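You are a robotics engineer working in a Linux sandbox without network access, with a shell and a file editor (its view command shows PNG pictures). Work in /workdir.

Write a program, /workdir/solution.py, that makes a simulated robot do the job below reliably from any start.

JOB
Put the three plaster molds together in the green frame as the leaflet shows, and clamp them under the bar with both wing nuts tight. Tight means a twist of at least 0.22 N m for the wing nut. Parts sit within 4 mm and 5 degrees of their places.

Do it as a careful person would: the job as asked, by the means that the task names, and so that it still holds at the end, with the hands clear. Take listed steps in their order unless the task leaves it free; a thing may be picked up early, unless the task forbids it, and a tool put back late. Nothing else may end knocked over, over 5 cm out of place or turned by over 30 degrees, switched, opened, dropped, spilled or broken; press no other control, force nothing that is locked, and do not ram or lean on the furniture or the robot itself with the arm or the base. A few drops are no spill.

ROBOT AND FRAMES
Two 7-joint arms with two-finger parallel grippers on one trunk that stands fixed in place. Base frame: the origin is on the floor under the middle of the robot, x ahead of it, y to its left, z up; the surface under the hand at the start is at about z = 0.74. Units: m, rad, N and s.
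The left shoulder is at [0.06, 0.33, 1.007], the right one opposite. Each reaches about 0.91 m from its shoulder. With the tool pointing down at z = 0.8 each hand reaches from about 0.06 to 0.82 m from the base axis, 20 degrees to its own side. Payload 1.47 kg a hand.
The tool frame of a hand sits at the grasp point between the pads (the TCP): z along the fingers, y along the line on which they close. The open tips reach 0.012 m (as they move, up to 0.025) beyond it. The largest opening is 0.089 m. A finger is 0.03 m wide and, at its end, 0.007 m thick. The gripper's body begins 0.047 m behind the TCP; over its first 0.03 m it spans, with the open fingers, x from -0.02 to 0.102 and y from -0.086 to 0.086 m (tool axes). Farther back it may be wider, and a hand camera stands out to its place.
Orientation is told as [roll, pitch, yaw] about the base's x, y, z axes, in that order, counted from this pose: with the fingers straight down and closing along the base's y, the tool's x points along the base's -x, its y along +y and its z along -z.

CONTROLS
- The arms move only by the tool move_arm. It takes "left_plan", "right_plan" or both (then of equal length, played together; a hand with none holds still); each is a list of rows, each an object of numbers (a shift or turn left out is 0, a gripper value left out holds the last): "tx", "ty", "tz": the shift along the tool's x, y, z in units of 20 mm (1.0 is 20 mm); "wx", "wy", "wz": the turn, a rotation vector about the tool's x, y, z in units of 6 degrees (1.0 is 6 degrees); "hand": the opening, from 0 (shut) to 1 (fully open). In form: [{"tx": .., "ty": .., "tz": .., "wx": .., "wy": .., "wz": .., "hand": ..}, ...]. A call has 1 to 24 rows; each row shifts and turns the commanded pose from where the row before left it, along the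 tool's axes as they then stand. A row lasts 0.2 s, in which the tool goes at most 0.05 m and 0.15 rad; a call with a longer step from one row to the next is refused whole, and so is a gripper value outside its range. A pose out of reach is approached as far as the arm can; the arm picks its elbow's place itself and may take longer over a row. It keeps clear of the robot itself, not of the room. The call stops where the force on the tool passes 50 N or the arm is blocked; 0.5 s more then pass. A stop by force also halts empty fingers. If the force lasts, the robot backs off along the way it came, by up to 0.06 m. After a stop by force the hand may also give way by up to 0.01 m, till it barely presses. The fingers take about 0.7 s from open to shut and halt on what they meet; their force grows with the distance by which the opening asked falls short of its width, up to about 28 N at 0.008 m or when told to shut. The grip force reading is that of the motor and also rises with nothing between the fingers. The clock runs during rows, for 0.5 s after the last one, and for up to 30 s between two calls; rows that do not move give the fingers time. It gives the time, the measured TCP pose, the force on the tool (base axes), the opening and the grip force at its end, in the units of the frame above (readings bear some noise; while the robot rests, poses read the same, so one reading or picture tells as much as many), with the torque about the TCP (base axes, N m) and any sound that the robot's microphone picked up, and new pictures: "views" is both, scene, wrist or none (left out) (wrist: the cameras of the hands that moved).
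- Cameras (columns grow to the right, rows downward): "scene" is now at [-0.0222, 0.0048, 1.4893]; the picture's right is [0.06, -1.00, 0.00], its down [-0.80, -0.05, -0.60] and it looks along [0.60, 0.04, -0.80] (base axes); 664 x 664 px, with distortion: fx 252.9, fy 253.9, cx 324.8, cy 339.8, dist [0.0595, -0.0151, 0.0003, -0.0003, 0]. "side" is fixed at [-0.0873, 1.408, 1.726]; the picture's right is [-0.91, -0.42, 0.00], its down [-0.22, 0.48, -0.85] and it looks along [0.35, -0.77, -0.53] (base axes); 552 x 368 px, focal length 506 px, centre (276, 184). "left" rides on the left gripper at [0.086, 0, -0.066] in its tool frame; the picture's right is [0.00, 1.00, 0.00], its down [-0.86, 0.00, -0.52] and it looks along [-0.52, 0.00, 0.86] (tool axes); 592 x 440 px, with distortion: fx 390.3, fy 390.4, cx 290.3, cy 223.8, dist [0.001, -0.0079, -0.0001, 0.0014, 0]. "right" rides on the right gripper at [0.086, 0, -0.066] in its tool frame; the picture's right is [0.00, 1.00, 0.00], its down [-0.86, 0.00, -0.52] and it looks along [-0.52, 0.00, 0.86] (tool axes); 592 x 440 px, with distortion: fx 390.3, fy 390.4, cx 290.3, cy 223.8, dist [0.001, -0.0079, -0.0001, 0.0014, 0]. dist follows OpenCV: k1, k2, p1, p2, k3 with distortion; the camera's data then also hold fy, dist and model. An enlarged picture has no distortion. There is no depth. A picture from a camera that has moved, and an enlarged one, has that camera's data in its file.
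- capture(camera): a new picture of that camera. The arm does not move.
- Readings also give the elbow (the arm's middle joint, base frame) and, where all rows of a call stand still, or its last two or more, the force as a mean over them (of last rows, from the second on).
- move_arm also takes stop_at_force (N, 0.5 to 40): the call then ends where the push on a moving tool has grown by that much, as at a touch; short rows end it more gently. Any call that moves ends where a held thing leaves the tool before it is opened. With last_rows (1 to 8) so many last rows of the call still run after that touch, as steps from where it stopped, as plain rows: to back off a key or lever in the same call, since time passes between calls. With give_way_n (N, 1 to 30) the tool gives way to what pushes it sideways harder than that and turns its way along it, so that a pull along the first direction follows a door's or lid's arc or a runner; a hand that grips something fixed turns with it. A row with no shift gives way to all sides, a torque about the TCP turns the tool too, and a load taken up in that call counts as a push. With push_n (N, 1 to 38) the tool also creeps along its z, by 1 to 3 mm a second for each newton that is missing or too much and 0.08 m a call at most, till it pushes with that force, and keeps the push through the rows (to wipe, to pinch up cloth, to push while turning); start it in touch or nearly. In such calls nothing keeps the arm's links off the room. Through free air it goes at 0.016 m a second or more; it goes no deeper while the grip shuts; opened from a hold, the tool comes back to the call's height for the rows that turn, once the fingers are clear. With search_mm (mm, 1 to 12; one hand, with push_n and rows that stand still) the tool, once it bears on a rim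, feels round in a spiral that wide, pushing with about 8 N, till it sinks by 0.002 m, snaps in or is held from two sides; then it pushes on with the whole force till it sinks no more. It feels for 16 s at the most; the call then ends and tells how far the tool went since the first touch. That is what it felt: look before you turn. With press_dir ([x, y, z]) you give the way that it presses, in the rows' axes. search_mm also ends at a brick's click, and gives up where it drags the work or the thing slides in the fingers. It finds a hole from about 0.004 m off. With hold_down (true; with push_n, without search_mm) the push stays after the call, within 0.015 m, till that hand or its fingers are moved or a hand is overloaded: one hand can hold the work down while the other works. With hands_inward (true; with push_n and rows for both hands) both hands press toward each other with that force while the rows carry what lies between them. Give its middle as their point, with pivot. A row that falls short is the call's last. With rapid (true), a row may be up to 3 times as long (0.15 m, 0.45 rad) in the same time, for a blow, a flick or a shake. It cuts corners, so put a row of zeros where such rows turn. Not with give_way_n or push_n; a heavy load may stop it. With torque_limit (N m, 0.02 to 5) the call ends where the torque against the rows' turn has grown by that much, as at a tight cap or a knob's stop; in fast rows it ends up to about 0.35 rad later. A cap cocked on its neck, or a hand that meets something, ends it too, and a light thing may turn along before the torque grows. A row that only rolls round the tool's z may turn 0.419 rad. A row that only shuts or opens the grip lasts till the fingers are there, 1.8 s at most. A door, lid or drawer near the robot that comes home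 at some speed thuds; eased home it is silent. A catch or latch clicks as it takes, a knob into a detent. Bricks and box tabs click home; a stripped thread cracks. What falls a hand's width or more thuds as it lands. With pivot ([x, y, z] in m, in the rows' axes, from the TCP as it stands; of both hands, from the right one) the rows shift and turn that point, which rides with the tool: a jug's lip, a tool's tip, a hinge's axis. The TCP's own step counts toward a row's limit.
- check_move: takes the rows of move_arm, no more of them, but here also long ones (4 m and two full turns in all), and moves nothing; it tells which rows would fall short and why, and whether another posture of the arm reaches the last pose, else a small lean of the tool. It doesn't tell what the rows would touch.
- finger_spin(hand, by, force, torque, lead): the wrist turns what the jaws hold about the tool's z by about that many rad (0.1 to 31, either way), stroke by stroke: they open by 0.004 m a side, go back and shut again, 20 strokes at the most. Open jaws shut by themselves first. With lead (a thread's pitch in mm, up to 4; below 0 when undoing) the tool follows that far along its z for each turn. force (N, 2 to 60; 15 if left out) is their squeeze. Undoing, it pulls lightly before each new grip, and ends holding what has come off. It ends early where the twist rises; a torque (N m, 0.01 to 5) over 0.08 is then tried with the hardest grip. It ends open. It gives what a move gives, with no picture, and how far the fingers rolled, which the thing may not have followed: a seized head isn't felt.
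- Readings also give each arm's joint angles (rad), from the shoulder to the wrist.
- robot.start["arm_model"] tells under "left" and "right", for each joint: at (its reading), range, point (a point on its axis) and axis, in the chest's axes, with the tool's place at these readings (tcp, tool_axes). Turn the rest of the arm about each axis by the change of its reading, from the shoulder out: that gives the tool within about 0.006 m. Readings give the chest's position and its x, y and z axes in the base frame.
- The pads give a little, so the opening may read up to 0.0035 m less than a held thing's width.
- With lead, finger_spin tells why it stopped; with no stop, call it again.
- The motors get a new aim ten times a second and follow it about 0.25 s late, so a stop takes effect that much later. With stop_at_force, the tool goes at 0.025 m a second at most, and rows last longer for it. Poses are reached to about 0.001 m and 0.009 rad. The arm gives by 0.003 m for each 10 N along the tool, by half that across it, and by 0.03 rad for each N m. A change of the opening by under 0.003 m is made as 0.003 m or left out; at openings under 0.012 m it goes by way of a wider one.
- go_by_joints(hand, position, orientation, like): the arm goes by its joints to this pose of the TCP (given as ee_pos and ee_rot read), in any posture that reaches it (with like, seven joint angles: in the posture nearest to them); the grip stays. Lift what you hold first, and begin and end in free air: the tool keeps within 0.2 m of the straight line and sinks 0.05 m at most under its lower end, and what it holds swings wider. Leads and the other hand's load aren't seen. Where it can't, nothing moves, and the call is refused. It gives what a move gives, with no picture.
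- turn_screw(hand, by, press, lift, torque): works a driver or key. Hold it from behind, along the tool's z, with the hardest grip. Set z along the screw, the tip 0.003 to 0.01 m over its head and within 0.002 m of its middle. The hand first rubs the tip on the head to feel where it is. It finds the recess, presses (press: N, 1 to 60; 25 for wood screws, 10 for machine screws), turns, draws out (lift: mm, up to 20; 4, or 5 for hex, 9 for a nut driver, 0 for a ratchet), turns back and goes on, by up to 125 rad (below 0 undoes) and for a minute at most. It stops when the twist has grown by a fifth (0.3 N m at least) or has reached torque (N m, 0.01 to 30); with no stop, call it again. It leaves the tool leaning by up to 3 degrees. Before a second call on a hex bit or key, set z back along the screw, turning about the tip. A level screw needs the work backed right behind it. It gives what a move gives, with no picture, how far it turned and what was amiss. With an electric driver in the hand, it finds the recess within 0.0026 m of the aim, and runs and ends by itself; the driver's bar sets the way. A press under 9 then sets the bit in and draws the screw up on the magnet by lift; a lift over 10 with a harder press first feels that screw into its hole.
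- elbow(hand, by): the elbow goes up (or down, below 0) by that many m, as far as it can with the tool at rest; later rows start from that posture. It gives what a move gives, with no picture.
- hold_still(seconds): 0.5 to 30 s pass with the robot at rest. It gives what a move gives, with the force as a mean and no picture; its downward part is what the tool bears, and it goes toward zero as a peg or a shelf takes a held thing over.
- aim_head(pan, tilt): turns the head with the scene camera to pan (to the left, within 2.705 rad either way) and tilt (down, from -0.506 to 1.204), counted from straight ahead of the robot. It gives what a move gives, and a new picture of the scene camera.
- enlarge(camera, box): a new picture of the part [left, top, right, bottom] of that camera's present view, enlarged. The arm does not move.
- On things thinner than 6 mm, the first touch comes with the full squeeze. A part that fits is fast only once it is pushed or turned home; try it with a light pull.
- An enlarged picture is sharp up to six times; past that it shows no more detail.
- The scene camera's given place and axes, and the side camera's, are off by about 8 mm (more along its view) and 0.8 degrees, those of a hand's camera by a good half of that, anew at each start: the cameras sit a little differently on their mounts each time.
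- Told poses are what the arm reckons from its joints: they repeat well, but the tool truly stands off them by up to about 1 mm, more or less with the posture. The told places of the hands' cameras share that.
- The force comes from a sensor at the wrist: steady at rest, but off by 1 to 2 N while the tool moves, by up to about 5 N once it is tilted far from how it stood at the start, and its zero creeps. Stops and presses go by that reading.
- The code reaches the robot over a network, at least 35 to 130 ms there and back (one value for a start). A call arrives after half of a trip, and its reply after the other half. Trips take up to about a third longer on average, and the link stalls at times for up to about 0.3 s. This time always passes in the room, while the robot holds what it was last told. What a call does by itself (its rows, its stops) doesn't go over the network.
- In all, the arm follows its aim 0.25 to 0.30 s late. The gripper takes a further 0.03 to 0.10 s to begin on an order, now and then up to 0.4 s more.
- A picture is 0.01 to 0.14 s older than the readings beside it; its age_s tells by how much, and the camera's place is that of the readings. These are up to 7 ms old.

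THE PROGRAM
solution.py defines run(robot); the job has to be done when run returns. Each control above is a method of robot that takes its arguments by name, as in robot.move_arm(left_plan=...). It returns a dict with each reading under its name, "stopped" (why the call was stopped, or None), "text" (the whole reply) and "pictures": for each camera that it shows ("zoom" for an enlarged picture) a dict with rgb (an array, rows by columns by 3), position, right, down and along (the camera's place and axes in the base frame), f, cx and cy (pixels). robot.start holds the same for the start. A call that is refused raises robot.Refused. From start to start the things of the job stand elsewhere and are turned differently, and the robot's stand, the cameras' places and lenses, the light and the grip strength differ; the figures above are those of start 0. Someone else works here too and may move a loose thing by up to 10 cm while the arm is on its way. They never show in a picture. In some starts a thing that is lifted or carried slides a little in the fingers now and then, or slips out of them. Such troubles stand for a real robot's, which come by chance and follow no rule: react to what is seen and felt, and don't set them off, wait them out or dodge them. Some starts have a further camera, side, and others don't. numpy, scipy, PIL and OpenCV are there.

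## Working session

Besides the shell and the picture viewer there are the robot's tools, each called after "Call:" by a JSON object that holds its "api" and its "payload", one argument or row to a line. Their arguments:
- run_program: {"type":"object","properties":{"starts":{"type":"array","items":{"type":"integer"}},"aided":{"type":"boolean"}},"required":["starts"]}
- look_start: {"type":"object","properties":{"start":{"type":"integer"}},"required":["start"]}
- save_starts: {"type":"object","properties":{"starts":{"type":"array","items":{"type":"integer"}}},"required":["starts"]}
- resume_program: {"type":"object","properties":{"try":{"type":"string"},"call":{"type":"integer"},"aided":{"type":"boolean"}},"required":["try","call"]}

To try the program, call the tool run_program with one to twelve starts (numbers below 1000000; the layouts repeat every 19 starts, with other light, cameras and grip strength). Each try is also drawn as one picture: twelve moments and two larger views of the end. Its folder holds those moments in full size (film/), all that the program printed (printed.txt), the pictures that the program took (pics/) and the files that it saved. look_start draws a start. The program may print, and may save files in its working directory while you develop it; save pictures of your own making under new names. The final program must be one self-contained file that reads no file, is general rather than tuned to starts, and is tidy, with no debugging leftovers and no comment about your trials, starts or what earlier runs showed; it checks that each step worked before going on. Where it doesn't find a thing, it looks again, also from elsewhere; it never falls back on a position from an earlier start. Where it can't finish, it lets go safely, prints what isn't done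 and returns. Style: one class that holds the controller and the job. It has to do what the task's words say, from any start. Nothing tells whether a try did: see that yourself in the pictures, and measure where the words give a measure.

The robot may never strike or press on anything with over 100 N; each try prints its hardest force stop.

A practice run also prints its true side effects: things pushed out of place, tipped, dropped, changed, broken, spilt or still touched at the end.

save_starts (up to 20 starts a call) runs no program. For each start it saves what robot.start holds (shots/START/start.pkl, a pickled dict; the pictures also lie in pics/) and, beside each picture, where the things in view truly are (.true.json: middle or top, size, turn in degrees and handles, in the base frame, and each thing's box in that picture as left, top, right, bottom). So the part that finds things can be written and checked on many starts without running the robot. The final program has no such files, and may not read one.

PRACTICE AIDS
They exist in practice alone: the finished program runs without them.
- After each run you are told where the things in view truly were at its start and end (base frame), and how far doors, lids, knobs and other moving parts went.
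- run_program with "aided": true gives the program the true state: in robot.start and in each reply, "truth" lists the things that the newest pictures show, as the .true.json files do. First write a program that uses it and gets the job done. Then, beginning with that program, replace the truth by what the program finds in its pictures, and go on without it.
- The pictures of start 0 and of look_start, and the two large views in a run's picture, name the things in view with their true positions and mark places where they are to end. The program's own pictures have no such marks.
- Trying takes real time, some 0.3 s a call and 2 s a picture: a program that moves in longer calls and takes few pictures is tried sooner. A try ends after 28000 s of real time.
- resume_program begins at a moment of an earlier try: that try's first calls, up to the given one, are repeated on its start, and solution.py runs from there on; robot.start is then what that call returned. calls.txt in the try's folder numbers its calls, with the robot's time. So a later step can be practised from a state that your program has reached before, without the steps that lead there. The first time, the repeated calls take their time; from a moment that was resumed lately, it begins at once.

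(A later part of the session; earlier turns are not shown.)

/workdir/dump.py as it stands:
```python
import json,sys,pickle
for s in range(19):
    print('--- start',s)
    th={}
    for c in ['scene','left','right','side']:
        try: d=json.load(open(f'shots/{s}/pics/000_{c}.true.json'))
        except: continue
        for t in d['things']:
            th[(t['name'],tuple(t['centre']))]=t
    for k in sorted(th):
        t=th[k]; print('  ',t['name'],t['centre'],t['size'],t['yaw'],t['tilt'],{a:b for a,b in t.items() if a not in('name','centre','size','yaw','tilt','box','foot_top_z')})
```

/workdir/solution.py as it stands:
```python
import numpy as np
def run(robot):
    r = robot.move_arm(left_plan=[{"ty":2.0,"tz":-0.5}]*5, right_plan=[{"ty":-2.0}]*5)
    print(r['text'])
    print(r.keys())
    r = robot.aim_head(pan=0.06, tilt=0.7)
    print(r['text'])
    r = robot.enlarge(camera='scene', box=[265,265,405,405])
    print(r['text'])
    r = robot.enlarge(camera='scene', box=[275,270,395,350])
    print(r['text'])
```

```bash
cd /workdir; ls -R runs; cat runs/002_start0/calls.txt; python dump.py | sed -n '130,400p'
```

```text
runs:
002_start0

runs/002_start0:
calls.txt
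film
film.png
pics
printed.txt
solution.py

runs/002_start0/film:
00_0s.png
01_0s.png
02_0s.png
03_3s.png
04_3s.png
05_3s.png
06_3s.png
07_3s.png
08_3s.png
09_3s.png
10_3s.png
11_3s.png

runs/002_start0/pics:
000_left.json
000_left.png
000_right.json
000_right.png
000_scene.json
000_scene.png
000_side.json
000_side.png
002_scene.json
002_scene.png
003_zoom.json
003_zoom.png
004_zoom.json
004_zoom.png
1 1.8 s move_arm
2 3.0 s aim_head
3 3.1 s enlarge
4 3.2 s enlarge
   mold half [0.345, -0.269, 0.785] [0.052, 0.044, 0.066] 12.0 0 {}
   mold half [0.449, 0.19, 0.785] [0.052, 0.044, 0.066] -90.0 0 {}
   mold half [0.476, -0.296, 0.785] [0.052, 0.044, 0.066] 52.0 0 {}
   mold half [0.549, 0.19, 0.785] [0.052, 0.044, 0.066] -90.0 0 {}
   mold half [0.605, -0.283, 0.785] [0.052, 0.044, 0.066] 16.0 0 {}
   wing nut [0.327, -0.096, 0.759] [0.046, 0.019, 0.023] 4.0 119 {}
   wing nut [0.335, -0.171, 0.759] [0.046, 0.019, 0.023] 116.0 119 {}
--- start 8
   clamp bar [0.44, 0.1, 0.761] [0.336, 0.044, 0.018] -90.0 0 {}
   mold board [0.5, 0.1, 0.746] [0.78, 0.33, 0.012] -90.0 0 {}
   mold collar [0.385, -0.235, 0.764] [0.052, 0.084, 0.024] -90.0 0 {}
   mold collar [0.516, -0.299, 0.761] [0.052, 0.084, 0.024] 92.0 22 {}
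   mold collar [0.614, -0.311, 0.759] [0.052, 0.084, 0.024] -91.0 16 {}
   mold foot [0.366, 0.5, 0.761] [0.052, 0.084, 0.022] 165.0 13 {}
   mold foot [0.5, 0.435, 0.763] [0.052, 0.084, 0.022] -90.0 0 {}
   mold foot [0.682, 0.434, 0.758] [0.052, 0.084, 0.022] -179.0 17 {}
   mold half [0.342, -0.098, 0.785] [0.052, 0.044, 0.066] -92.0 0 {}
   mold half [0.384, 0.393, 0.785] [0.052, 0.044, 0.066] 93.0 0 {}
   mold half [0.411, -0.122, 0.785] [0.052, 0.044, 0.066] -129.0 0 {}
   mold half [0.517, 0.321, 0.785] [0.052, 0.044, 0.066] -148.0 0 {}
   mold half [0.626, -0.127, 0.785] [0.052, 0.044, 0.066] -79.0 0 {}
   mold half [0.647, 0.315, 0.785] [0.052, 0.044, 0.066] -146.0 0 {}
   wing nut [0.334, 0.098, 0.757] [0.046, 0.019, 0.023] -172.0 140 {}
   wing nut [0.351, 0.263, 0.759] [0.046, 0.019, 0.023] 120.0 119 {}
--- start 9
   clamp bar [0.39, 0.05, 0.761] [0.336, 0.044, 0.018] -90.0 0 {}
   mold board [0.45, 0.05, 0.746] [0.78, 0.33, 0.012] -90.0 0 {}
   mold collar [0.387, -0.255, 0.764] [0.052, 0.084, 0.024] 89.0 0 {}
   mold collar [0.505, -0.381, 0.752] [0.052, 0.084, 0.024] -77.0 0 {}
   mold collar [0.598, -0.367, 0.759] [0.052, 0.084, 0.024] -178.0 9 {}
   mold foot [0.338, 0.434, 0.763] [0.052, 0.084, 0.022] -83.0 0 {}
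   mold foot [0.45, 0.385, 0.763] [0.052, 0.084, 0.022] -90.0 0 {}
   mold foot [0.622, 0.39, 0.762] [0.052, 0.084, 0.022] 139.0 13 {}
   mold half [0.316, -0.108, 0.785] [0.052, 0.044, 0.066] -41.0 0 {}
   mold half [0.349, 0.29, 0.785] [0.052, 0.044, 0.066] -90.0 0 {}
   mold half [0.351, -0.19, 0.785] [0.052, 0.044, 0.066] 90.0 0 {}
   mold half [0.421, 0.264, 0.785] [0.052, 0.044, 0.066] -88.0 0 {}
   mold half [0.551, -0.19, 0.785] [0.052, 0.044, 0.066] 90.0 0 {}
   mold half [0.583, 0.276, 0.785] [0.052, 0.044, 0.066] -111.0 0 {}
   wing nut [0.279, 0.065, 0.751] [0.046, 0.019, 0.023] 129.0 84 {}
   wing nut [0.319, 0.201, 0.759] [0.046, 0.019, 0.023] -17.0 119 {}
--- start 10
   clamp bar [0.44, -0.05, 0.761] [0.336, 0.044, 0.018] -90.0 0 {}
   mold board [0.5, -0.05, 0.746] [0.78, 0.33, 0.012] -90.0 0 {}
   mold collar [0.39, -0.485, 0.758] [0.052, 0.084, 0.024] 9.0 8 {}
   mold collar [0.615, -0.385, 0.764] [0.052, 0.084, 0.024] -90.0 0 {}
   mold collar [0.624, -0.482, 0.758] [0.052, 0.084, 0.024] 18.0 8 {}
   mold foot [0.348, 0.318, 0.763] [0.052, 0.084, 0.022] 172.0 0 {}
   mold foot [0.441, 0.31, 0.763] [0.052, 0.084, 0.022] 52.0 0 {}
   mold foot [0.679, 0.306, 0.76] [0.052, 0.084, 0.022] -98.0 12 {}
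   mold half [0.353, -0.26, 0.785] [0.052, 0.044, 0.066] -35.0 0 {}
   mold half [0.377, 0.215, 0.785] [0.052, 0.044, 0.066] -167.0 0 {}
   mold half [0.465, -0.285, 0.785] [0.052, 0.044, 0.066] 30.0 0 {}
   mold half [0.483, 0.178, 0.785] [0.052, 0.044, 0.066] -64.0 0 {}
   mold half [0.582, -0.279, 0.785] [0.052, 0.044, 0.066] -149.0 0 {}
   mold half [0.586, 0.175, 0.785] [0.052, 0.044, 0.066] 37.0 0 {}
   wing nut [0.342, -0.163, 0.757] [0.046, 0.019, 0.023] -179.0 141 {}
   wing nut [0.364, 0.116, 0.759] [0.046, 0.019, 0.023] 132.0 119 {}
--- start 11
   clamp bar [0.34, 0.0, 0.761] [0.336, 0.044, 0.018] -90.0 0 {}
   mold collar [0.303, -0.383, 0.764] [0.052, 0.084, 0.024] 6.0 0 {}
   mold collar [0.385, -0.352, 0.764] [0.052, 0.084, 0.024] 1.0 0 {}
   mold collar [0.538, -0.337, 0.764] [0.052, 0.084, 0.024] 0.0 0 {}
   mold foot [0.266, 0.295, 0.763] [0.052, 0.084, 0.022] -173.0 0 {}
   mold foot [0.4, 0.335, 0.763] [0.052, 0.084, 0.022] -90.0 0 {}
   mold foot [0.515, 0.335, 0.763] [0.052, 0.084, 0.022] -90.0 0 {}
   mold frame [0.46, 0.0, 0.821] [0.336, 0.112, 0.139] -90.0 0 {}
   mold half [0.268, 0.193, 0.785] [0.052, 0.044, 0.066] 71.0 0 {}
   mold half [0.3, -0.23, 0.785] [0.052, 0.044, 0.066] 168.0 0 {}
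   mold half [0.393, 0.242, 0.785] [0.052, 0.044, 0.066] -154.0 0 {}
   mold half [0.433, -0.231, 0.785] [0.052, 0.044, 0.066] -175.0 0 {}
   mold half [0.543, 0.219, 0.785] [0.052, 0.044, 0.066] 142.0 0 {}
   mold half [0.551, -0.223, 0.785] [0.052, 0.044, 0.066] 67.0 0 {}
   wing nut [0.254, 0.075, 0.759] [0.046, 0.019, 0.023] 43.0 119 {}
   wing nut [0.268, -0.088, 0.759] [0.046, 0.019, 0.023] -136.0 119 {}
--- start 12
   clamp bar [0.34, -0.05, 0.761] [0.336, 0.044, 0.018] -90.0 0 {}
   mold collar [0.352, -0.48, 0.758] [0.052, 0.084, 0.024] -1.0 9 {}
   mold collar [0.4, -0.385, 0.764] [0.052, 0.084, 0.024] -90.0 0 {}
   mold collar [0.531, -0.394, 0.764] [0.052, 0.084, 0.024] 51.0 0 {}
   mold foot [0.255, 0.324, 0.763] [0.052, 0.084, 0.022] -175.0 0 {}
   mold foot [0.479, 0.281, 0.763] [0.052, 0.084, 0.022] 17.0 0 {}
   mold foot [0.582, 0.311, 0.76] [0.052, 0.084, 0.022] 27.0 12 {}
   mold frame [0.46, -0.05, 0.821] [0.336, 0.112, 0.139] -90.0 0 {}
   mold half [0.241, -0.384, 0.785] [0.052, 0.044, 0.066] -94.0 0 {}
   mold half [0.248, -0.016, 0.785] [0.052, 0.044, 0.066] -141.0 0 {}
   mold half [0.406, 0.173, 0.785] [0.052, 0.044, 0.066] -176.0 0 {}
   mold half [0.424, -0.271, 0.785] [0.052, 0.044, 0.066] 62.0 0 {}
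   mold half [0.5, 0.185, 0.785] [0.052, 0.044, 0.066] -37.0 0 {}
   mold half [0.523, -0.29, 0.785] [0.052, 0.044, 0.066] 125.0 0 {}
   wing nut [0.253, 0.105, 0.759] [0.046, 0.019, 0.023] 17.0 119 {}
   wing nut [0.276, -0.263, 0.759] [0.046, 0.019, 0.023] 35.0 119 {}
--- start 13
   clamp bar [0.39, -0.05, 0.761] [0.336, 0.044, 0.018] -90.0 0 {}
   mold collar [0.352, -0.445, 0.763] [0.052, 0.084, 0.024] 1.0 16 {}
   mold collar [0.449, -0.418, 0.764] [0.052, 0.084, 0.024] 128.0 0 {}
   mold collar [0.562, -0.419, 0.764] [0.052, 0.084, 0.024] 79.0 0 {}
   mold foot [0.31, 0.3, 0.763] [0.052, 0.084, 0.022] 154.0 0 {}
   mold foot [0.45, 0.285, 0.763] [0.052, 0.084, 0.022] -90.0 0 {}
   mold foot [0.63, 0.321, 0.76] [0.052, 0.084, 0.022] -148.0 12 {}
   mold frame [0.51, -0.05, 0.821] [0.336, 0.112, 0.139] -90.0 0 {}
   mold half [0.299, -0.305, 0.785] [0.052, 0.044, 0.066] 26.0 0 {}
   mold half [0.315, 0.185, 0.785] [0.052, 0.044, 0.066] -63.0 0 {}
   mold half [0.437, -0.292, 0.785] [0.052, 0.044, 0.066] 147.0 0 {}
   mold half [0.449, 0.19, 0.785] [0.052, 0.044, 0.066] -90.0 0 {}
   mold half [0.513, -0.288, 0.785] [0.052, 0.044, 0.066] 76.0 0 {}
   mold half [0.593, 0.196, 0.785] [0.052, 0.044, 0.066] -70.0 0 {}
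   wing nut [0.292, -0.021, 0.759] [0.046, 0.019, 0.023] 41.0 119 {}
   wing nut [0.328, -0.111, 0.759] [0.046, 0.019, 0.023] -5.0 119 {}
--- start 14
   clamp bar [0.44, 0.05, 0.761] [0.336, 0.044, 0.018] -90.0 0 {}
   mold board [0.5, 0.05, 0.746] [0.78, 0.33, 0.012] -90.0 0 {}
   mold collar [0.435, -0.372, 0.758] [0.052, 0.084, 0.024] 73.0 10 {}
   mold collar [0.5, -0.285, 0.764] [0.052, 0.084, 0.024] -90.0 0 {}
   mold collar [0.581, -0.272, 0.764] [0.052, 0.084, 0.024] -180.0 0 {}
   mold foot [0.376, 0.432, 0.763] [0.052, 0.084, 0.022] -91.0 0 {}
   mold foot [0.5, 0.385, 0.763] [0.052, 0.084, 0.022] -90.0 0 {}
   mold foot [0.687, 0.377, 0.759] [0.052, 0.084, 0.022] 155.0 11 {}
   mold half [0.353, 0.078, 0.785] [0.052, 0.044, 0.066] 20.0 0 {}
   mold half [0.386, 0.289, 0.785] [0.052, 0.044, 0.066] 109.0 0 {}
   mold half [0.499, 0.29, 0.785] [0.052, 0.044, 0.066] -90.0 0 {}
   mold half [0.501, -0.19, 0.785] [0.052, 0.044, 0.066] 90.0 0 {}
   mold half [0.624, 0.266, 0.785] [0.052, 0.044, 0.066] 113.0 0 {}
   mold half [0.641, -0.167, 0.785] [0.052, 0.044, 0.066] 86.0 0 {}
   wing nut [0.342, 0.193, 0.759] [0.046, 0.019, 0.023] 116.0 119 {}
   wing nut [0.439, -0.172, 0.759] [0.046, 0.019, 0.023] -137.0 119 {}
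--- start 15
   clamp bar [0.34, 0.05, 0.761] [0.336, 0.044, 0.018] -90.0 0 {}
   mold collar [0.291, -0.382, 0.758] [0.052, 0.084, 0.024] 3.0 8 {}
   mold collar [0.396, -0.362, 0.76] [0.052, 0.084, 0.024] -33.0 10 {}
   mold collar [0.513, -0.3, 0.764] [0.052, 0.084, 0.024] -102.0 0 {}
   mold foot [0.26, 0.453, 0.76] [0.052, 0.084, 0.022] 68.0 14 {}
   mold foot [0.4, 0.385, 0.763] [0.052, 0.084, 0.022] -90.0 0 {}
   mold foot [0.515, 0.385, 0.763] [0.052, 0.084, 0.022] -90.0 0 {}
   mold frame [0.46, 0.05, 0.821] [0.336, 0.112, 0.139] -90.0 0 {}
   mold half [0.26, -0.125, 0.785] [0.052, 0.044, 0.066] -93.0 0 {}
   mold half [0.29, 0.336, 0.785] [0.052, 0.044, 0.066] -10.0 0 {}
   mold half [0.394, 0.274, 0.785] [0.052, 0.044, 0.066] -70.0 0 {}
   mold half [0.422, -0.172, 0.785] [0.052, 0.044, 0.066] 169.0 0 {}
   mold half [0.498, 0.278, 0.785] [0.052, 0.044, 0.066] -48.0 0 {}
   mold half [0.53, -0.188, 0.785] [0.052, 0.044, 0.066] 69.0 0 {}
   wing nut [0.259, -0.273, 0.759] [0.046, 0.019, 0.023] 103.0 119 {}
   wing nut [0.272, 0.02, 0.759] [0.046, 0.019, 0.023] 80.0 119 {}
--- start 16
   clamp bar [0.39, 0.0, 0.761] [0.336, 0.044, 0.018] -90.0 0 {}
   mold collar [0.335, -0.335, 0.764] [0.052, 0.084, 0.024] -90.0 0 {}
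   mold collar [0.395, -0.428, 0.759] [0.052, 0.084, 0.024] 133.0 8 {}
   mold collar [0.548, -0.371, 0.764] [0.052, 0.084, 0.024] 156.0 0 {}
   mold foot [0.335, 0.38, 0.763] [0.052, 0.084, 0.022] 0.0 0 {}
   mold foot [0.45, 0.335, 0.763] [0.052, 0.084, 0.022] -90.0 0 {}
   mold foot [0.565, 0.335, 0.763] [0.052, 0.084, 0.022] -90.0 0 {}
   mold frame [0.51, 0.0, 0.821] [0.336, 0.112, 0.139] -90.0 0 {}
   mold half [0.299, -0.131, 0.785] [0.052, 0.044, 0.066] 19.0 0 {}
   mold half [0.356, 0.239, 0.785] [0.052, 0.044, 0.066] 63.0 0 {}
   mold half [0.451, -0.24, 0.785] [0.052, 0.044, 0.066] 90.0 0 {}
   mold half [0.479, 0.219, 0.785] [0.052, 0.044, 0.066] 88.0 0 {}
   mold half [0.515, -0.214, 0.785] [0.052, 0.044, 0.066] -11.0 0 {}
   mold half [0.688, 0.28, 0.762] [0.052, 0.044, 0.066] -69.0 90 {}
   wing nut [0.305, -0.002, 0.759] [0.046, 0.019, 0.023] 131.0 119 {}
   wing nut [0.331, 0.147, 0.759] [0.046, 0.019, 0.023] -22.0 119 {}
--- start 17
   clamp bar [0.39, 0.0, 0.761] [0.336, 0.044, 0.018] -90.0 0 {}
   mold collar [0.348, -0.307, 0.764] [0.052, 0.084, 0.024] 98.0 0 {}
   mold collar [0.436, -0.425, 0.758] [0.052, 0.084, 0.024] -75.0 14 {}
   mold collar [0.45, -0.335, 0.764] [0.052, 0.084, 0.024] -90.0 0 {}
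   mold foot [0.332, 0.366, 0.763] [0.052, 0.084, 0.022] 95.0 0 {}
   mold foot [0.45, 0.335, 0.763] [0.052, 0.084, 0.022] -90.0 0 {}
   mold foot [0.565, 0.335, 0.763] [0.052, 0.084, 0.022] -90.0 0 {}
   mold frame [0.51, 0.0, 0.821] [0.336, 0.112, 0.139] -90.0 0 {}
   mold half [0.277, -0.442, 0.761] [0.052, 0.044, 0.066] -25.0 90 {}
   mold half [0.295, 0.228, 0.785] [0.052, 0.044, 0.066] 171.0 0 {}
   mold half [0.382, 0.258, 0.785] [0.052, 0.044, 0.066] -75.0 0 {}
   mold half [0.451, -0.24, 0.785] [0.052, 0.044, 0.066] 90.0 0 {}
   mold half [0.549, 0.24, 0.785] [0.052, 0.044, 0.066] -90.0 0 {}
   mold half [0.589, -0.213, 0.785] [0.052, 0.044, 0.066] 28.0 0 {}
   wing nut [0.32, 0.11, 0.763] [0.046, 0.019, 0.023] -90.0 0 {}
   wing nut [0.36, -0.227, 0.759] [0.046, 0.019, 0.023] -59.0 119 {}
--- start 18
   clamp bar [0.44, 0.0, 0.761] [0.336, 0.044, 0.018] -90.0 0 {}
   mold board [0.5, 0.0, 0.746] [0.78, 0.33, 0.012] -90.0 0 {}
   mold collar [0.391, -0.433, 0.752] [0.052, 0.084, 0.024] 91.0 0 {}
   mold collar [0.403, -0.288, 0.764] [0.052, 0.084, 0.024] 91.0 0 {}
   mold collar [0.632, -0.302, 0.764] [0.052, 0.084, 0.024] -166.0 0 {}
   mold foot [0.362, 0.366, 0.763] [0.052, 0.084, 0.022] 0.0 0 {}
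   mold foot [0.5, 0.335, 0.763] [0.052, 0.084, 0.022] -90.0 0 {}
   mold foot [0.679, 0.332, 0.76] [0.052, 0.084, 0.022] -89.0 13 {}
   mold half [0.351, 0.248, 0.785] [0.052, 0.044, 0.066] -176.0 0 {}
   mold half [0.366, -0.106, 0.785] [0.052, 0.044, 0.066] 61.0 0 {}
   mold half [0.369, -0.19, 0.785] [0.052, 0.044, 0.066] 120.0 0 {}
   mold half [0.472, 0.246, 0.785] [0.052, 0.044, 0.066] -89.0 0 {}
   mold half [0.697, 0.26, 0.773] [0.052, 0.044, 0.066] -6.0 0 {}
   mold half [0.717, -0.264, 0.773] [0.052, 0.044, 0.066] 102.0 0 {}
   wing nut [0.348, 0.037, 0.759] [0.046, 0.019, 0.023] -23.0 123 {}
   wing nut [0.361, 0.133, 0.759] [0.046, 0.019, 0.023] -10.0 119 {}
```

View /workdir/runs/002_start0/film.png

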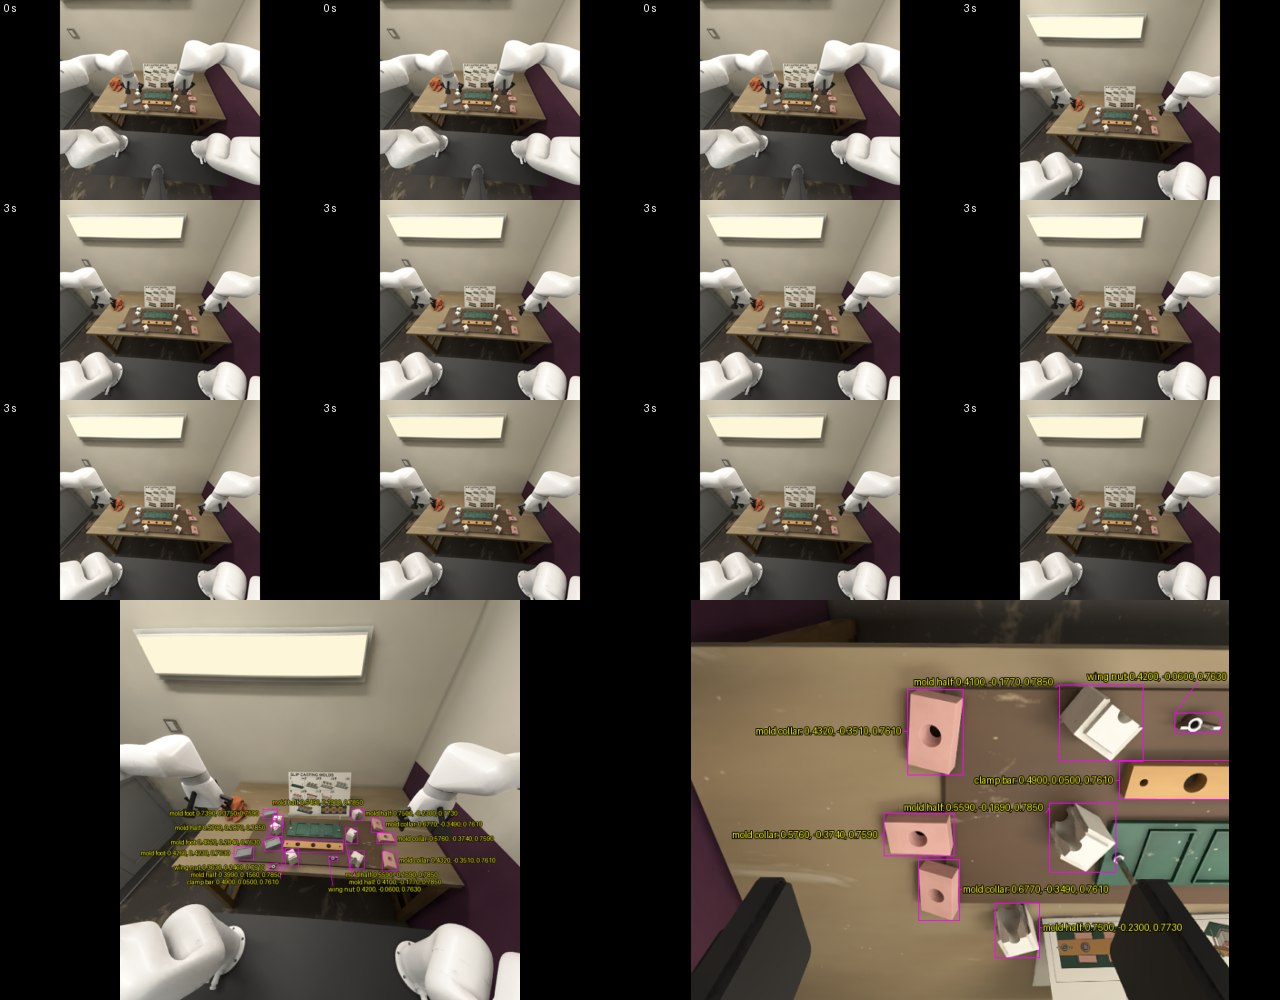

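View /workdir/runs/002_start0/pics/004_zoom.png

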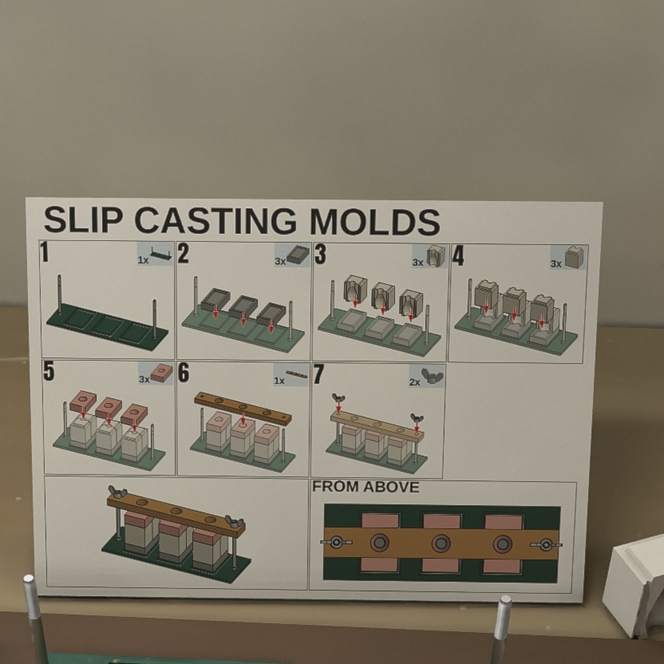

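View /workdir/runs/002_start0/pics/003_zoom.png

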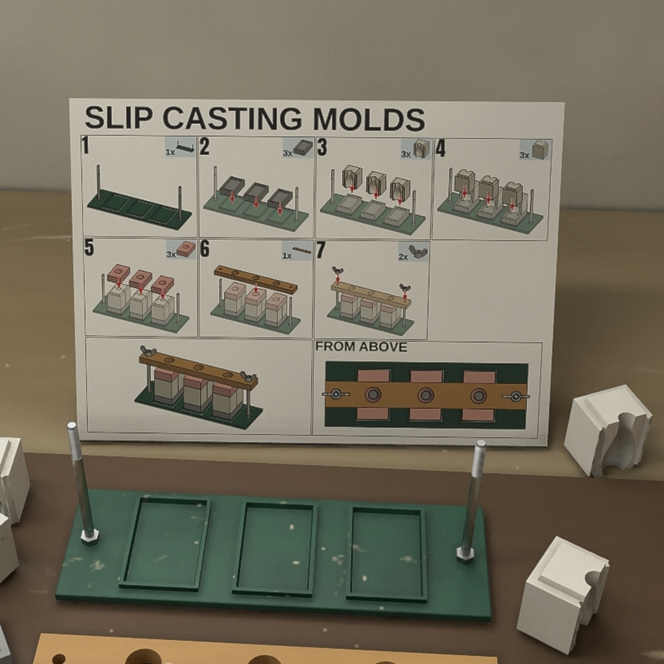

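```bash
mkdir -p /workdir/dev; cd /workdir; cat > dev/base.py <<'E'
import numpy as np
from scipy.spatial.transform import Rotation as Rot
R0 = np.diag([-1.,1.,-1.])
def rpy2R(rpy): return Rot.from_euler('xyz', rpy).as_matrix() @ R0
def R2rpy(R): return Rot.from_matrix(R @ R0).as_euler('xyz')
def deg(r,p,y): return rpy2R(np.radians([r,p,y]))
class Bot:
    def __init__(s, robot):
        s.r = robot; s.last = robot.start
    def pose(s, h):
        return np.array(s.last[h+'_ee_pos']), rpy2R(s.last[h+'_ee_rot'])
    def rows(s, p0, Ra, p1, Rb, v=0.045, w=0.14, hand=None):
        rv = Rot.from_matrix(Ra.T @ Rb).as_rotvec()
        n = int(max(1, np.ceil(np.linalg.norm(p1-p0)/v), np.ceil(np.linalg.norm(rv)/w)))
        out=[]; R=Ra
        for i in range(n):
            t = R.T @ (p1-p0)/n/0.02; ww = rv/n/np.radians(6)
            d = dict(tx=t[0],ty=t[1],tz=t[2],wx=ww[0],wy=ww[1],wz=ww[2])
            d = {k:float(x) for k,x in d.items()}
            if hand is not None: d['hand']=hand
            out.append(d); R = R @ Rot.from_rotvec(rv/n).as_matrix()
        return out
    def go(s, h, p, R, hand=None, v=0.045, w=0.14, **kw):
        p0,Ra = s.pose(h)
        rows = s.rows(p0,Ra,np.array(p,float),R,v,w,hand)
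        for i in range(0,len(rows),24):
            s.last = s.r.move_arm(**{h+'_plan':rows[i:i+24]}, **kw)
            if s.last['stopped']: print('STOPPED', s.last['stopped']); break
        return s.last
    def grip(s,h,o):
        s.last = s.r.move_arm(**{h+'_plan':[{'hand':o}]}); return s.last
    def look(s,h,target,dist,yaw,el):
        """camera looks at target from dist, at elevation el, heading yaw (deg)"""
        R = deg(0, -(58.9-el), yaw)
        al = R @ np.array([-0.5167,0,0.8561])
        cam = np.array(target) - al*dist
        p = cam - R @ np.array([0.086,0,-0.066])
        s.go(h,p,R)
        q,Rq = s.pose(h)
        print(h,'look err',np.round(q-p,4), np.round(p,3))
        return s.r.capture(camera=h)
E
cat dev/base.py > solution.py; cat >> solution.py <<'E'
def run(robot):
    b=Bot(robot)
    b.go('left',[0.35,0.42,1.08],deg(0,0,0))
    b.look('right',[0.80,0.05,0.88],0.36,0,30)
    for bx in ([150,110,300,222],[290,110,440,222],[150,215,300,327],[290,215,440,327]):
        robot.enlarge(camera='right',box=bx)
    b.look('right',[0.559,-0.169,0.785],0.22,0,59)
    robot.enlarge(camera='right',box=[196,150,396,299])
    b.look('right',[0.559,-0.169,0.785],0.22,60,45)
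    robot.enlarge(camera='right',box=[196,150,396,299])
    b.look('right',[0.41,-0.177,0.785],0.24,0,90)
    robot.enlarge(camera='right',box=[196,150,396,299])
    b.look('right',[0.42,-0.06,0.763],0.22,0,50)
    robot.enlarge(camera='right',box=[236,180,356,269])
    b.look('right',[0.42,-0.06,0.763],0.22,0,90)
    robot.enlarge(camera='right',box=[236,180,356,269])
    b.look('right',[0.432,-0.351,0.761],0.22,0,60)
    robot.enlarge(camera='right',box=[196,150,396,299])
E
```

```text
(no output)
```

Call:
{"api": "run_program", "payload": {
  "starts": [0]
}}

```text
start 0: the program ran to its end; ended at 20 s after 25 calls; force stops 0; side effects: none; picture: runs/003_start0/film.png
truly, at the start (base frame, m): mold foot middle [0.739, 0.375, 0.759], turned 30.0 degrees; mold half middle [0.649, 0.29, 0.785], turned -90.0 degrees; mold half middle [0.75, -0.23, 0.773], turned -66.0 degrees; mold collar middle [0.576, -0.374, 0.759], turned -175.0 degrees; mold foot middle [0.492, 0.284, 0.763], turned 29.0 degrees; mold half middle [0.579, 0.287, 0.785], turned -120.0 degrees; mold half middle [0.559, -0.169, 0.785], turned -31.0 degrees; mold collar middle [0.677, -0.349, 0.761], turned 90.0 degrees; mold foot middle [0.426, 0.423, 0.763], turned 14.0 degrees; mold half middle [0.399, 0.156, 0.785], turned -146.0 degrees; mold half middle [0.41, -0.177, 0.785], turned -123.0 degrees; mold collar middle [0.432, -0.351, 0.761], turned -96.0 degrees; clamp bar middle [0.49, 0.05, 0.761], turned -90.0 degrees; wing nut middle [0.363, 0.246, 0.751], turned 128.0 degrees; wing nut middle [0.42, -0.06, 0.763], turned -90.0 degrees; mold board middle [0.55, 0.05, 0.746], turned -90.0 degrees
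truly, at the end (base frame, m): mold foot middle [0.739, 0.375, 0.759], turned 30.0 degrees; mold half middle [0.649, 0.29, 0.785], turned -90.0 degrees; mold half middle [0.75, -0.23, 0.773], turned -66.0 degrees; mold collar middle [0.576, -0.374, 0.759], turned -175.0 degrees; mold foot middle [0.492, 0.284, 0.763], turned 29.0 degrees; mold half middle [0.579, 0.287, 0.785], turned -120.0 degrees; mold half middle [0.559, -0.169, 0.785], turned -31.0 degrees; mold collar middle [0.677, -0.349, 0.761], turned 90.0 degrees; mold foot middle [0.426, 0.423, 0.763], turned 14.0 degrees; mold half middle [0.399, 0.156, 0.785], turned -146.0 degrees; mold half middle [0.41, -0.177, 0.785], turned -123.0 degrees; mold collar middle [0.432, -0.351, 0.761], turned -96.0 degrees; clamp bar middle [0.49, 0.05, 0.761], turned -90.0 degrees; wing nut middle [0.363, 0.246, 0.751], turned 128.0 degrees; wing nut middle [0.42, -0.06, 0.763], turned -90.0 degrees; mold board middle [0.55, 0.05, 0.746], turned -90.0 degrees
right look err [-0.0001 -0.0009  0.0008] [0.595 0.05  1.044]
right look err [-0.0006  0.0018 -0.0009] [ 0.532 -0.169  0.907]
right look err [0.0003 0.0024 0.0008] [ 0.531 -0.218  0.897]
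right look err [-0.0002  0.0005 -0.0004] [ 0.449 -0.177  0.924]
right look err [ 0.0008 -0.0006 -0.0007] [ 0.374 -0.06   0.88 ]
right look err [-0.0007  0.0002 -0.0002] [ 0.459 -0.06   0.882]
STOPPED stopped in row 7 (right hand): the arm was blocked; the commanded pose is now the measured one
right look err [0.0005 0.0023 0.0001] [ 0.407 -0.351  0.884]
```

```bash
cd /workdir; cat > dev/mont.py <<'E'
import sys
from PIL import Image, ImageDraw
out=sys.argv[1]; cols=int(sys.argv[2]); fs=sys.argv[3:]
ims=[Image.open(f).convert('RGB') for f in fs]
w=max(i.width for i in ims); h=max(i.height for i in ims)
rows=(len(ims)+cols-1)//cols
M=Image.new('RGB',(w*cols,h*rows))
for k,(i,f) in enumerate(zip(ims,fs)):
    ImageDraw.Draw(i).text((3,3),'/'.join(f.split('/')[-3::2]),fill=(255,255,0))
    M.paste(i,((k%cols)*w,(k//cols)*h))
if M.width>1900: M=M.resize((1900,int(M.height*1900/M.width)),Image.LANCZOS)
M.save(out)
E
ls runs/003_start0/pics/*.png; cd runs/003_start0/pics; python ../../../dev/mont.py /tmp/a.png 2 $(ls *zoom.png | head -4); python ../../../dev/mont.py /tmp/b.png 3 $(ls *zoom.png | tail -6); cat ../calls.txt | tr '\n' ';'
```

```text
runs/003_start0/pics/000_left.png
runs/003_start0/pics/000_right.png
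runs/003_start0/pics/000_scene.png
runs/003_start0/pics/000_side.png
runs/003_start0/pics/003_right.png
runs/003_start0/pics/004_zoom.png
runs/003_start0/pics/005_zoom.png
runs/003_start0/pics/006_zoom.png
runs/003_start0/pics/007_zoom.png
runs/003_start0/pics/010_right.png
runs/003_start0/pics/011_zoom.png
runs/003_start0/pics/013_right.png
runs/003_start0/pics/014_zoom.png
runs/003_start0/pics/017_right.png
runs/003_start0/pics/018_zoom.png
runs/003_start0/pics/020_right.png
runs/003_start0/pics/021_zoom.png
runs/003_start0/pics/023_right.png
runs/003_start0/pics/024_zoom.png
runs/003_start0/pics/027_right.png
runs/003_start0/pics/028_zoom.png
1 2.4 s move_arm;2 4.4 s move_arm;3 4.5 s capture;4 4.6 s enlarge;5 4.7 s enlarge;6 4.7 s enlarge;7 4.8 s enlarge;8 6.6 s move_arm;9 6.7 s capture;10 6.8 s enlarge;11 11.1 s move_arm;12 11.2 s capture;13 11.3 s enlarge;14 13.7 s move_arm;15 13.8 s capture;16 13.9 s enlarge;17 15.7 s move_arm;18 15.8 s capture;19 15.9 s enlarge;20 17.5 s move_arm;21 17.5 s capture;22 17.6 s enlarge;23 19.9 s move_arm;24 20.0 s capture;25 20.1 s enlarge;
```

View /tmp/a.png

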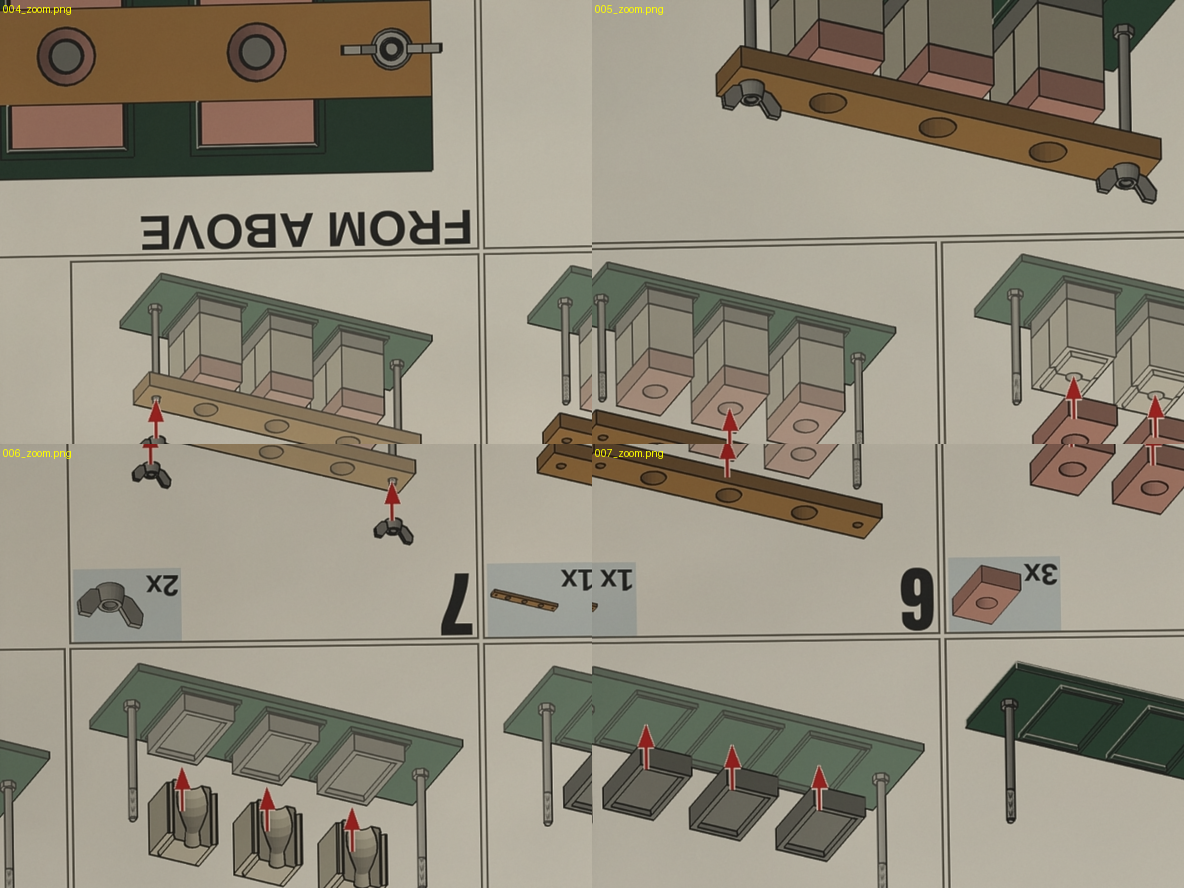

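View /tmp/b.png

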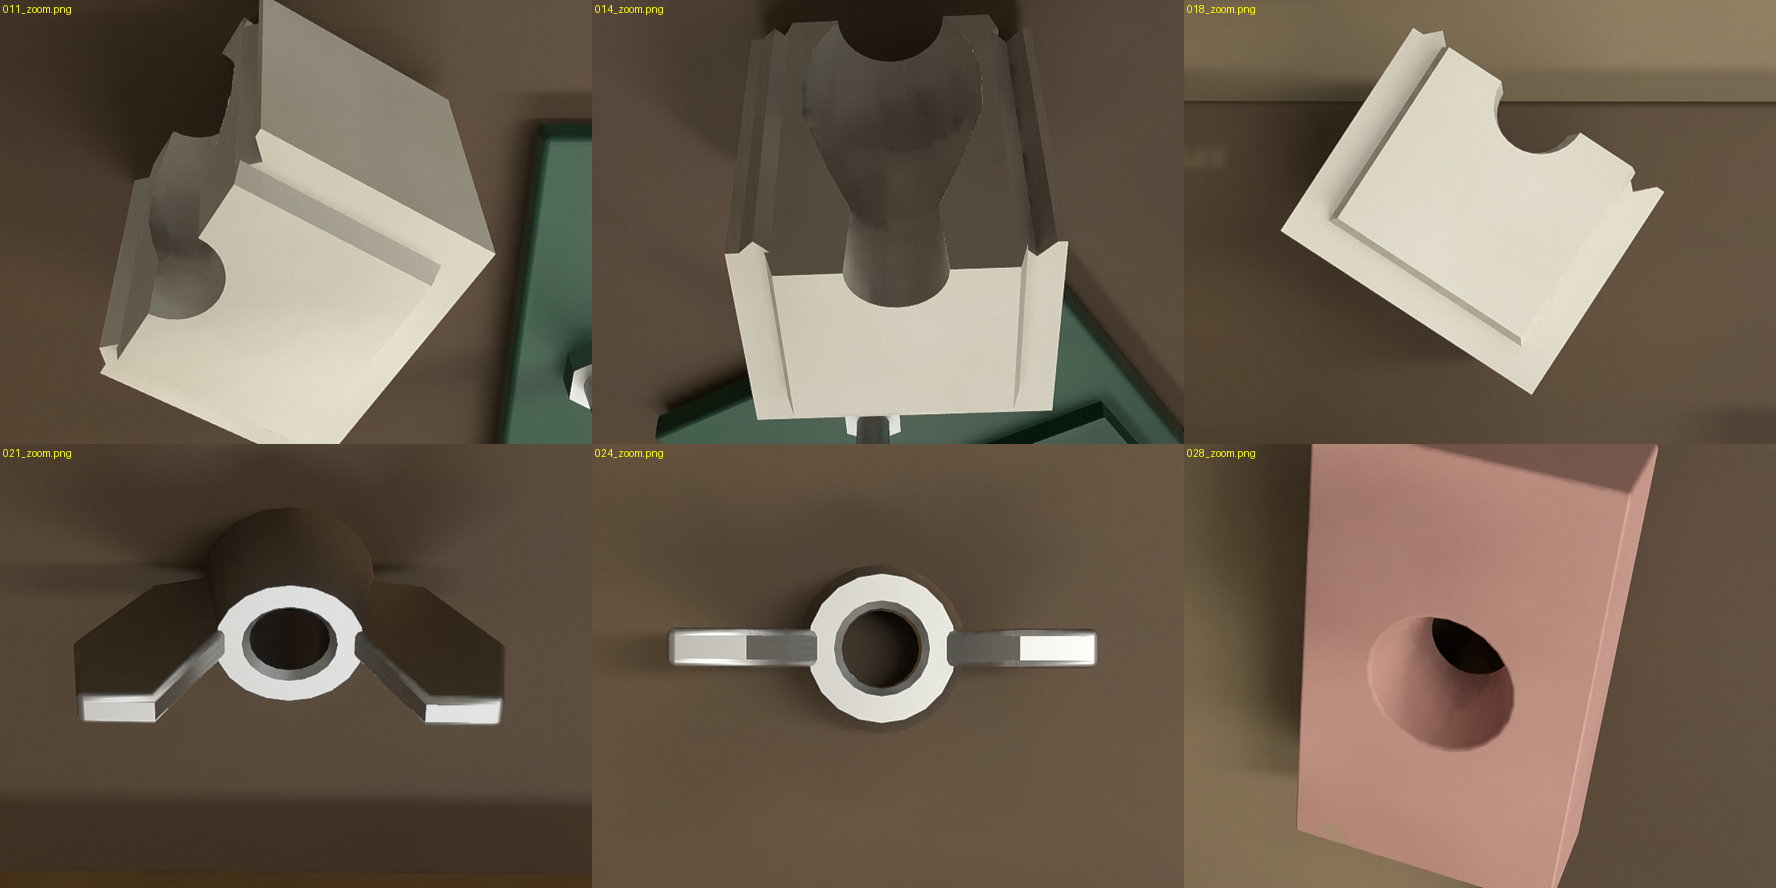

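```bash
cd /workdir; python - <<'E'
import pickle, numpy as np, cv2
from PIL import Image
ims=[]
for s in range(19):
    d=pickle.load(open(f'shots/{s}/start.pkl','rb'))
    p=d['pictures']['scene']
    im=p['rgb']
    P=np.array([0.5,0,0.76])-p['position']
    u=p['cx']+p['f']*P@p['right']/(P@p['along']); v=p['cy']+p['f']*P@p['down']/(P@p['along'])
    u=int(u);v=int(v)
    c=im[max(0,v-100):v+100, max(0,u-210):u+210]
    c=cv2.resize(c,(462,220),interpolation=cv2.INTER_CUBIC).copy()
    cv2.putText(c,str(s),(5,20),0,0.7,(255,255,0),2)
    ims.append(c)
    print(s,list(d['pictures']),np.round(p['position'],3),p['f'],im.shape,d['pictures']['left']['f'],d['pictures']['left']['rgb'].shape,d['chest position'],d['left_ee_pos'],d['right_ee_pos'], d['arm_model']['left']['point'][0])
ims.append(ims[0]*0)
M=np.vstack([np.hstack(ims[i:i+4]) for i in range(0,20,4)])
Image.fromarray(M).save('/tmp/a.png')
E
```

```text
0 ['scene', 'right', 'left', 'side'] [-0.022  0.005  1.489] 252.9 (664, 664, 3) 390.3 (440, 592, 3) [0.0001, 0.0001, 1.0069] [0.4055, 0.2229, 1.0349] [0.371, -0.1259, 1.091] [0.06, 0.33, 0.0]
1 ['scene', 'right', 'left', 'side'] [-0.018 -0.002  1.494] 253.5 (664, 664, 3) 390.3 (440, 592, 3) [0.0, -0.0001, 1.0071] [0.3738, 0.1165, 1.08] [0.4102, -0.2145, 1.0914] [0.06, 0.33, 0.0]
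2 ['scene', 'right', 'left', 'side'] [-3.200e-02  1.000e-03  1.479e+00] 327.1 (664, 664, 3) 390.3 (440, 592, 3) [-0.0001, 0.0, 1.0071] [0.4057, 0.2229, 1.0618] [0.4426, -0.1344, 0.9962] [0.06, 0.33, 0.0]
3 ['scene', 'right', 'left', 'side'] [-0.032 -0.003  1.479] 283.6 (664, 664, 3) 390.3 (440, 592, 3) [0.0001, -0.0, 1.0069] [0.4291, 0.175, 0.9989] [0.4226, -0.1881, 1.0409] [0.06, 0.33, 0.0]
4 ['scene', 'right', 'left', 'side'] [-0.026 -0.002  1.484] 268.0 (664, 664, 3) 390.3 (440, 592, 3) [-0.0001, -0.0, 1.0073] [0.412, 0.2108, 1.0312] [0.4372, -0.1518, 1.0138] [0.06, 0.33, 0.0]
5 ['scene', 'right', 'left', 'side'] [-0.024  0.004  1.487] 250.2 (664, 664, 3) 390.3 (440, 592, 3) [0.0001, 0.0001, 1.0071] [0.4247, 0.184, 1.0606] [0.4413, -0.1386, 1.0273] [0.06, 0.33, 0.0]
6 ['scene', 'right', 'left', 'side'] [-0.035  0.004  1.476] 319.7 (664, 664, 3) 390.3 (440, 592, 3) [-0.0001, -0.0, 1.007] [0.5854, 0.2745, 0.9985] [0.4352, -0.156, 1.0224] [0.06, 0.33, 0.0]
7 ['scene', 'right', 'left', 'side'] [-0.026 -0.002  1.485] 300.7 (664, 664, 3) 390.3 (440, 592, 3) [0.0001, -0.0002, 1.0071] [0.4495, 0.1093, 1.0451] [0.4167, -0.201, 1.0329] [0.06, 0.33, 0.0]
8 ['scene', 'right', 'left', 'side'] [-0.024  0.015  1.489] 251.9 (664, 664, 3) 390.3 (440, 592, 3) [0.0, 0.0002, 1.0069] [0.3845, 0.2583, 1.1026] [0.388, -0.0549, 1.094] [0.06, 0.33, 0.0]
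9 ['scene', 'right', 'left', 'side'] [-0.028  0.008  1.483] 275.0 (664, 664, 3) 390.3 (440, 592, 3) [-0.0002, 0.0, 1.0071] [0.5748, 0.3312, 1.0286] [0.3729, -0.1188, 1.0801] [0.06, 0.33, 0.0]
10 ['scene', 'right', 'left', 'side'] [-0.025 -0.01   1.486] 325.5 (664, 664, 3) 390.3 (440, 592, 3) [-0.0, -0.0001, 1.0071] [0.4399, 0.1435, 1.0433] [0.3908, -0.2477, 1.1018] [0.06, 0.33, 0.0]
11 ['scene', 'right', 'left', 'side'] [-0.032 -0.002  1.479] 275.1 (664, 664, 3) 390.3 (440, 592, 3) [-0.0001, -0.0001, 1.0069] [0.438, 0.1495, 1.0225] [0.5368, -0.2561, 0.9955] [0.06, 0.33, 0.0]
12 ['scene', 'right', 'left', 'side'] [-0.031 -0.01   1.48 ] 266.6 (664, 664, 3) 390.3 (440, 592, 3) [0.0, 0.0001, 1.007] [0.3879, 0.0486, 1.1021] [0.5089, -0.3561, 1.0351] [0.06, 0.33, 0.0]
13 ['scene', 'right', 'left', 'side'] [-0.037 -0.008  1.475] 308.1 (664, 664, 3) 390.3 (440, 592, 3) [-0.0001, 0.0001, 1.007] [0.4537, 0.091, 1.0174] [0.4118, -0.2118, 1.0769] [0.06, 0.33, 0.0]
14 ['scene', 'right', 'left', 'side'] [-0.027  0.004  1.484] 315.9 (664, 664, 3) 390.3 (440, 592, 3) [0.0, -0.0, 1.0071] [0.5728, 0.3188, 1.0074] [0.4468, -0.1211, 0.9931] [0.06, 0.33, 0.0]
15 ['scene', 'right', 'left', 'side'] [-0.042  0.003  1.47 ] 253.9 (664, 664, 3) 390.3 (440, 592, 3) [-0.0001, -0.0, 1.007] [0.5602, 0.3532, 1.0312] [0.3745, -0.1151, 1.0686] [0.06, 0.33, 0.0]
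16 ['scene', 'right', 'left', 'side'] [-1.800e-02 -1.000e-03  1.494e+00] 301.7 (664, 664, 3) 390.3 (440, 592, 3) [-0.0001, -0.0, 1.0071] [0.437, 0.1525, 1.0398] [0.4318, -0.1689, 1.0355] [0.06, 0.33, 0.0]
17 ['scene', 'right', 'left', 'side'] [-0.026 -0.008  1.485] 252.5 (664, 664, 3) 390.3 (440, 592, 3) [0.0001, 0.0001, 1.007] [0.4159, 0.2031, 1.0744] [0.4425, -0.1355, 1.0587] [0.06, 0.33, 0.0]
18 ['scene', 'right', 'left', 'side'] [-0.022 -0.002  1.489] 300.8 (664, 664, 3) 390.3 (440, 592, 3) [-0.0, -0.0, 1.007] [0.4487, 0.2204, 1.0578] [0.3604, -0.1531, 1.0918] [0.06, 0.33, 0.0]
```

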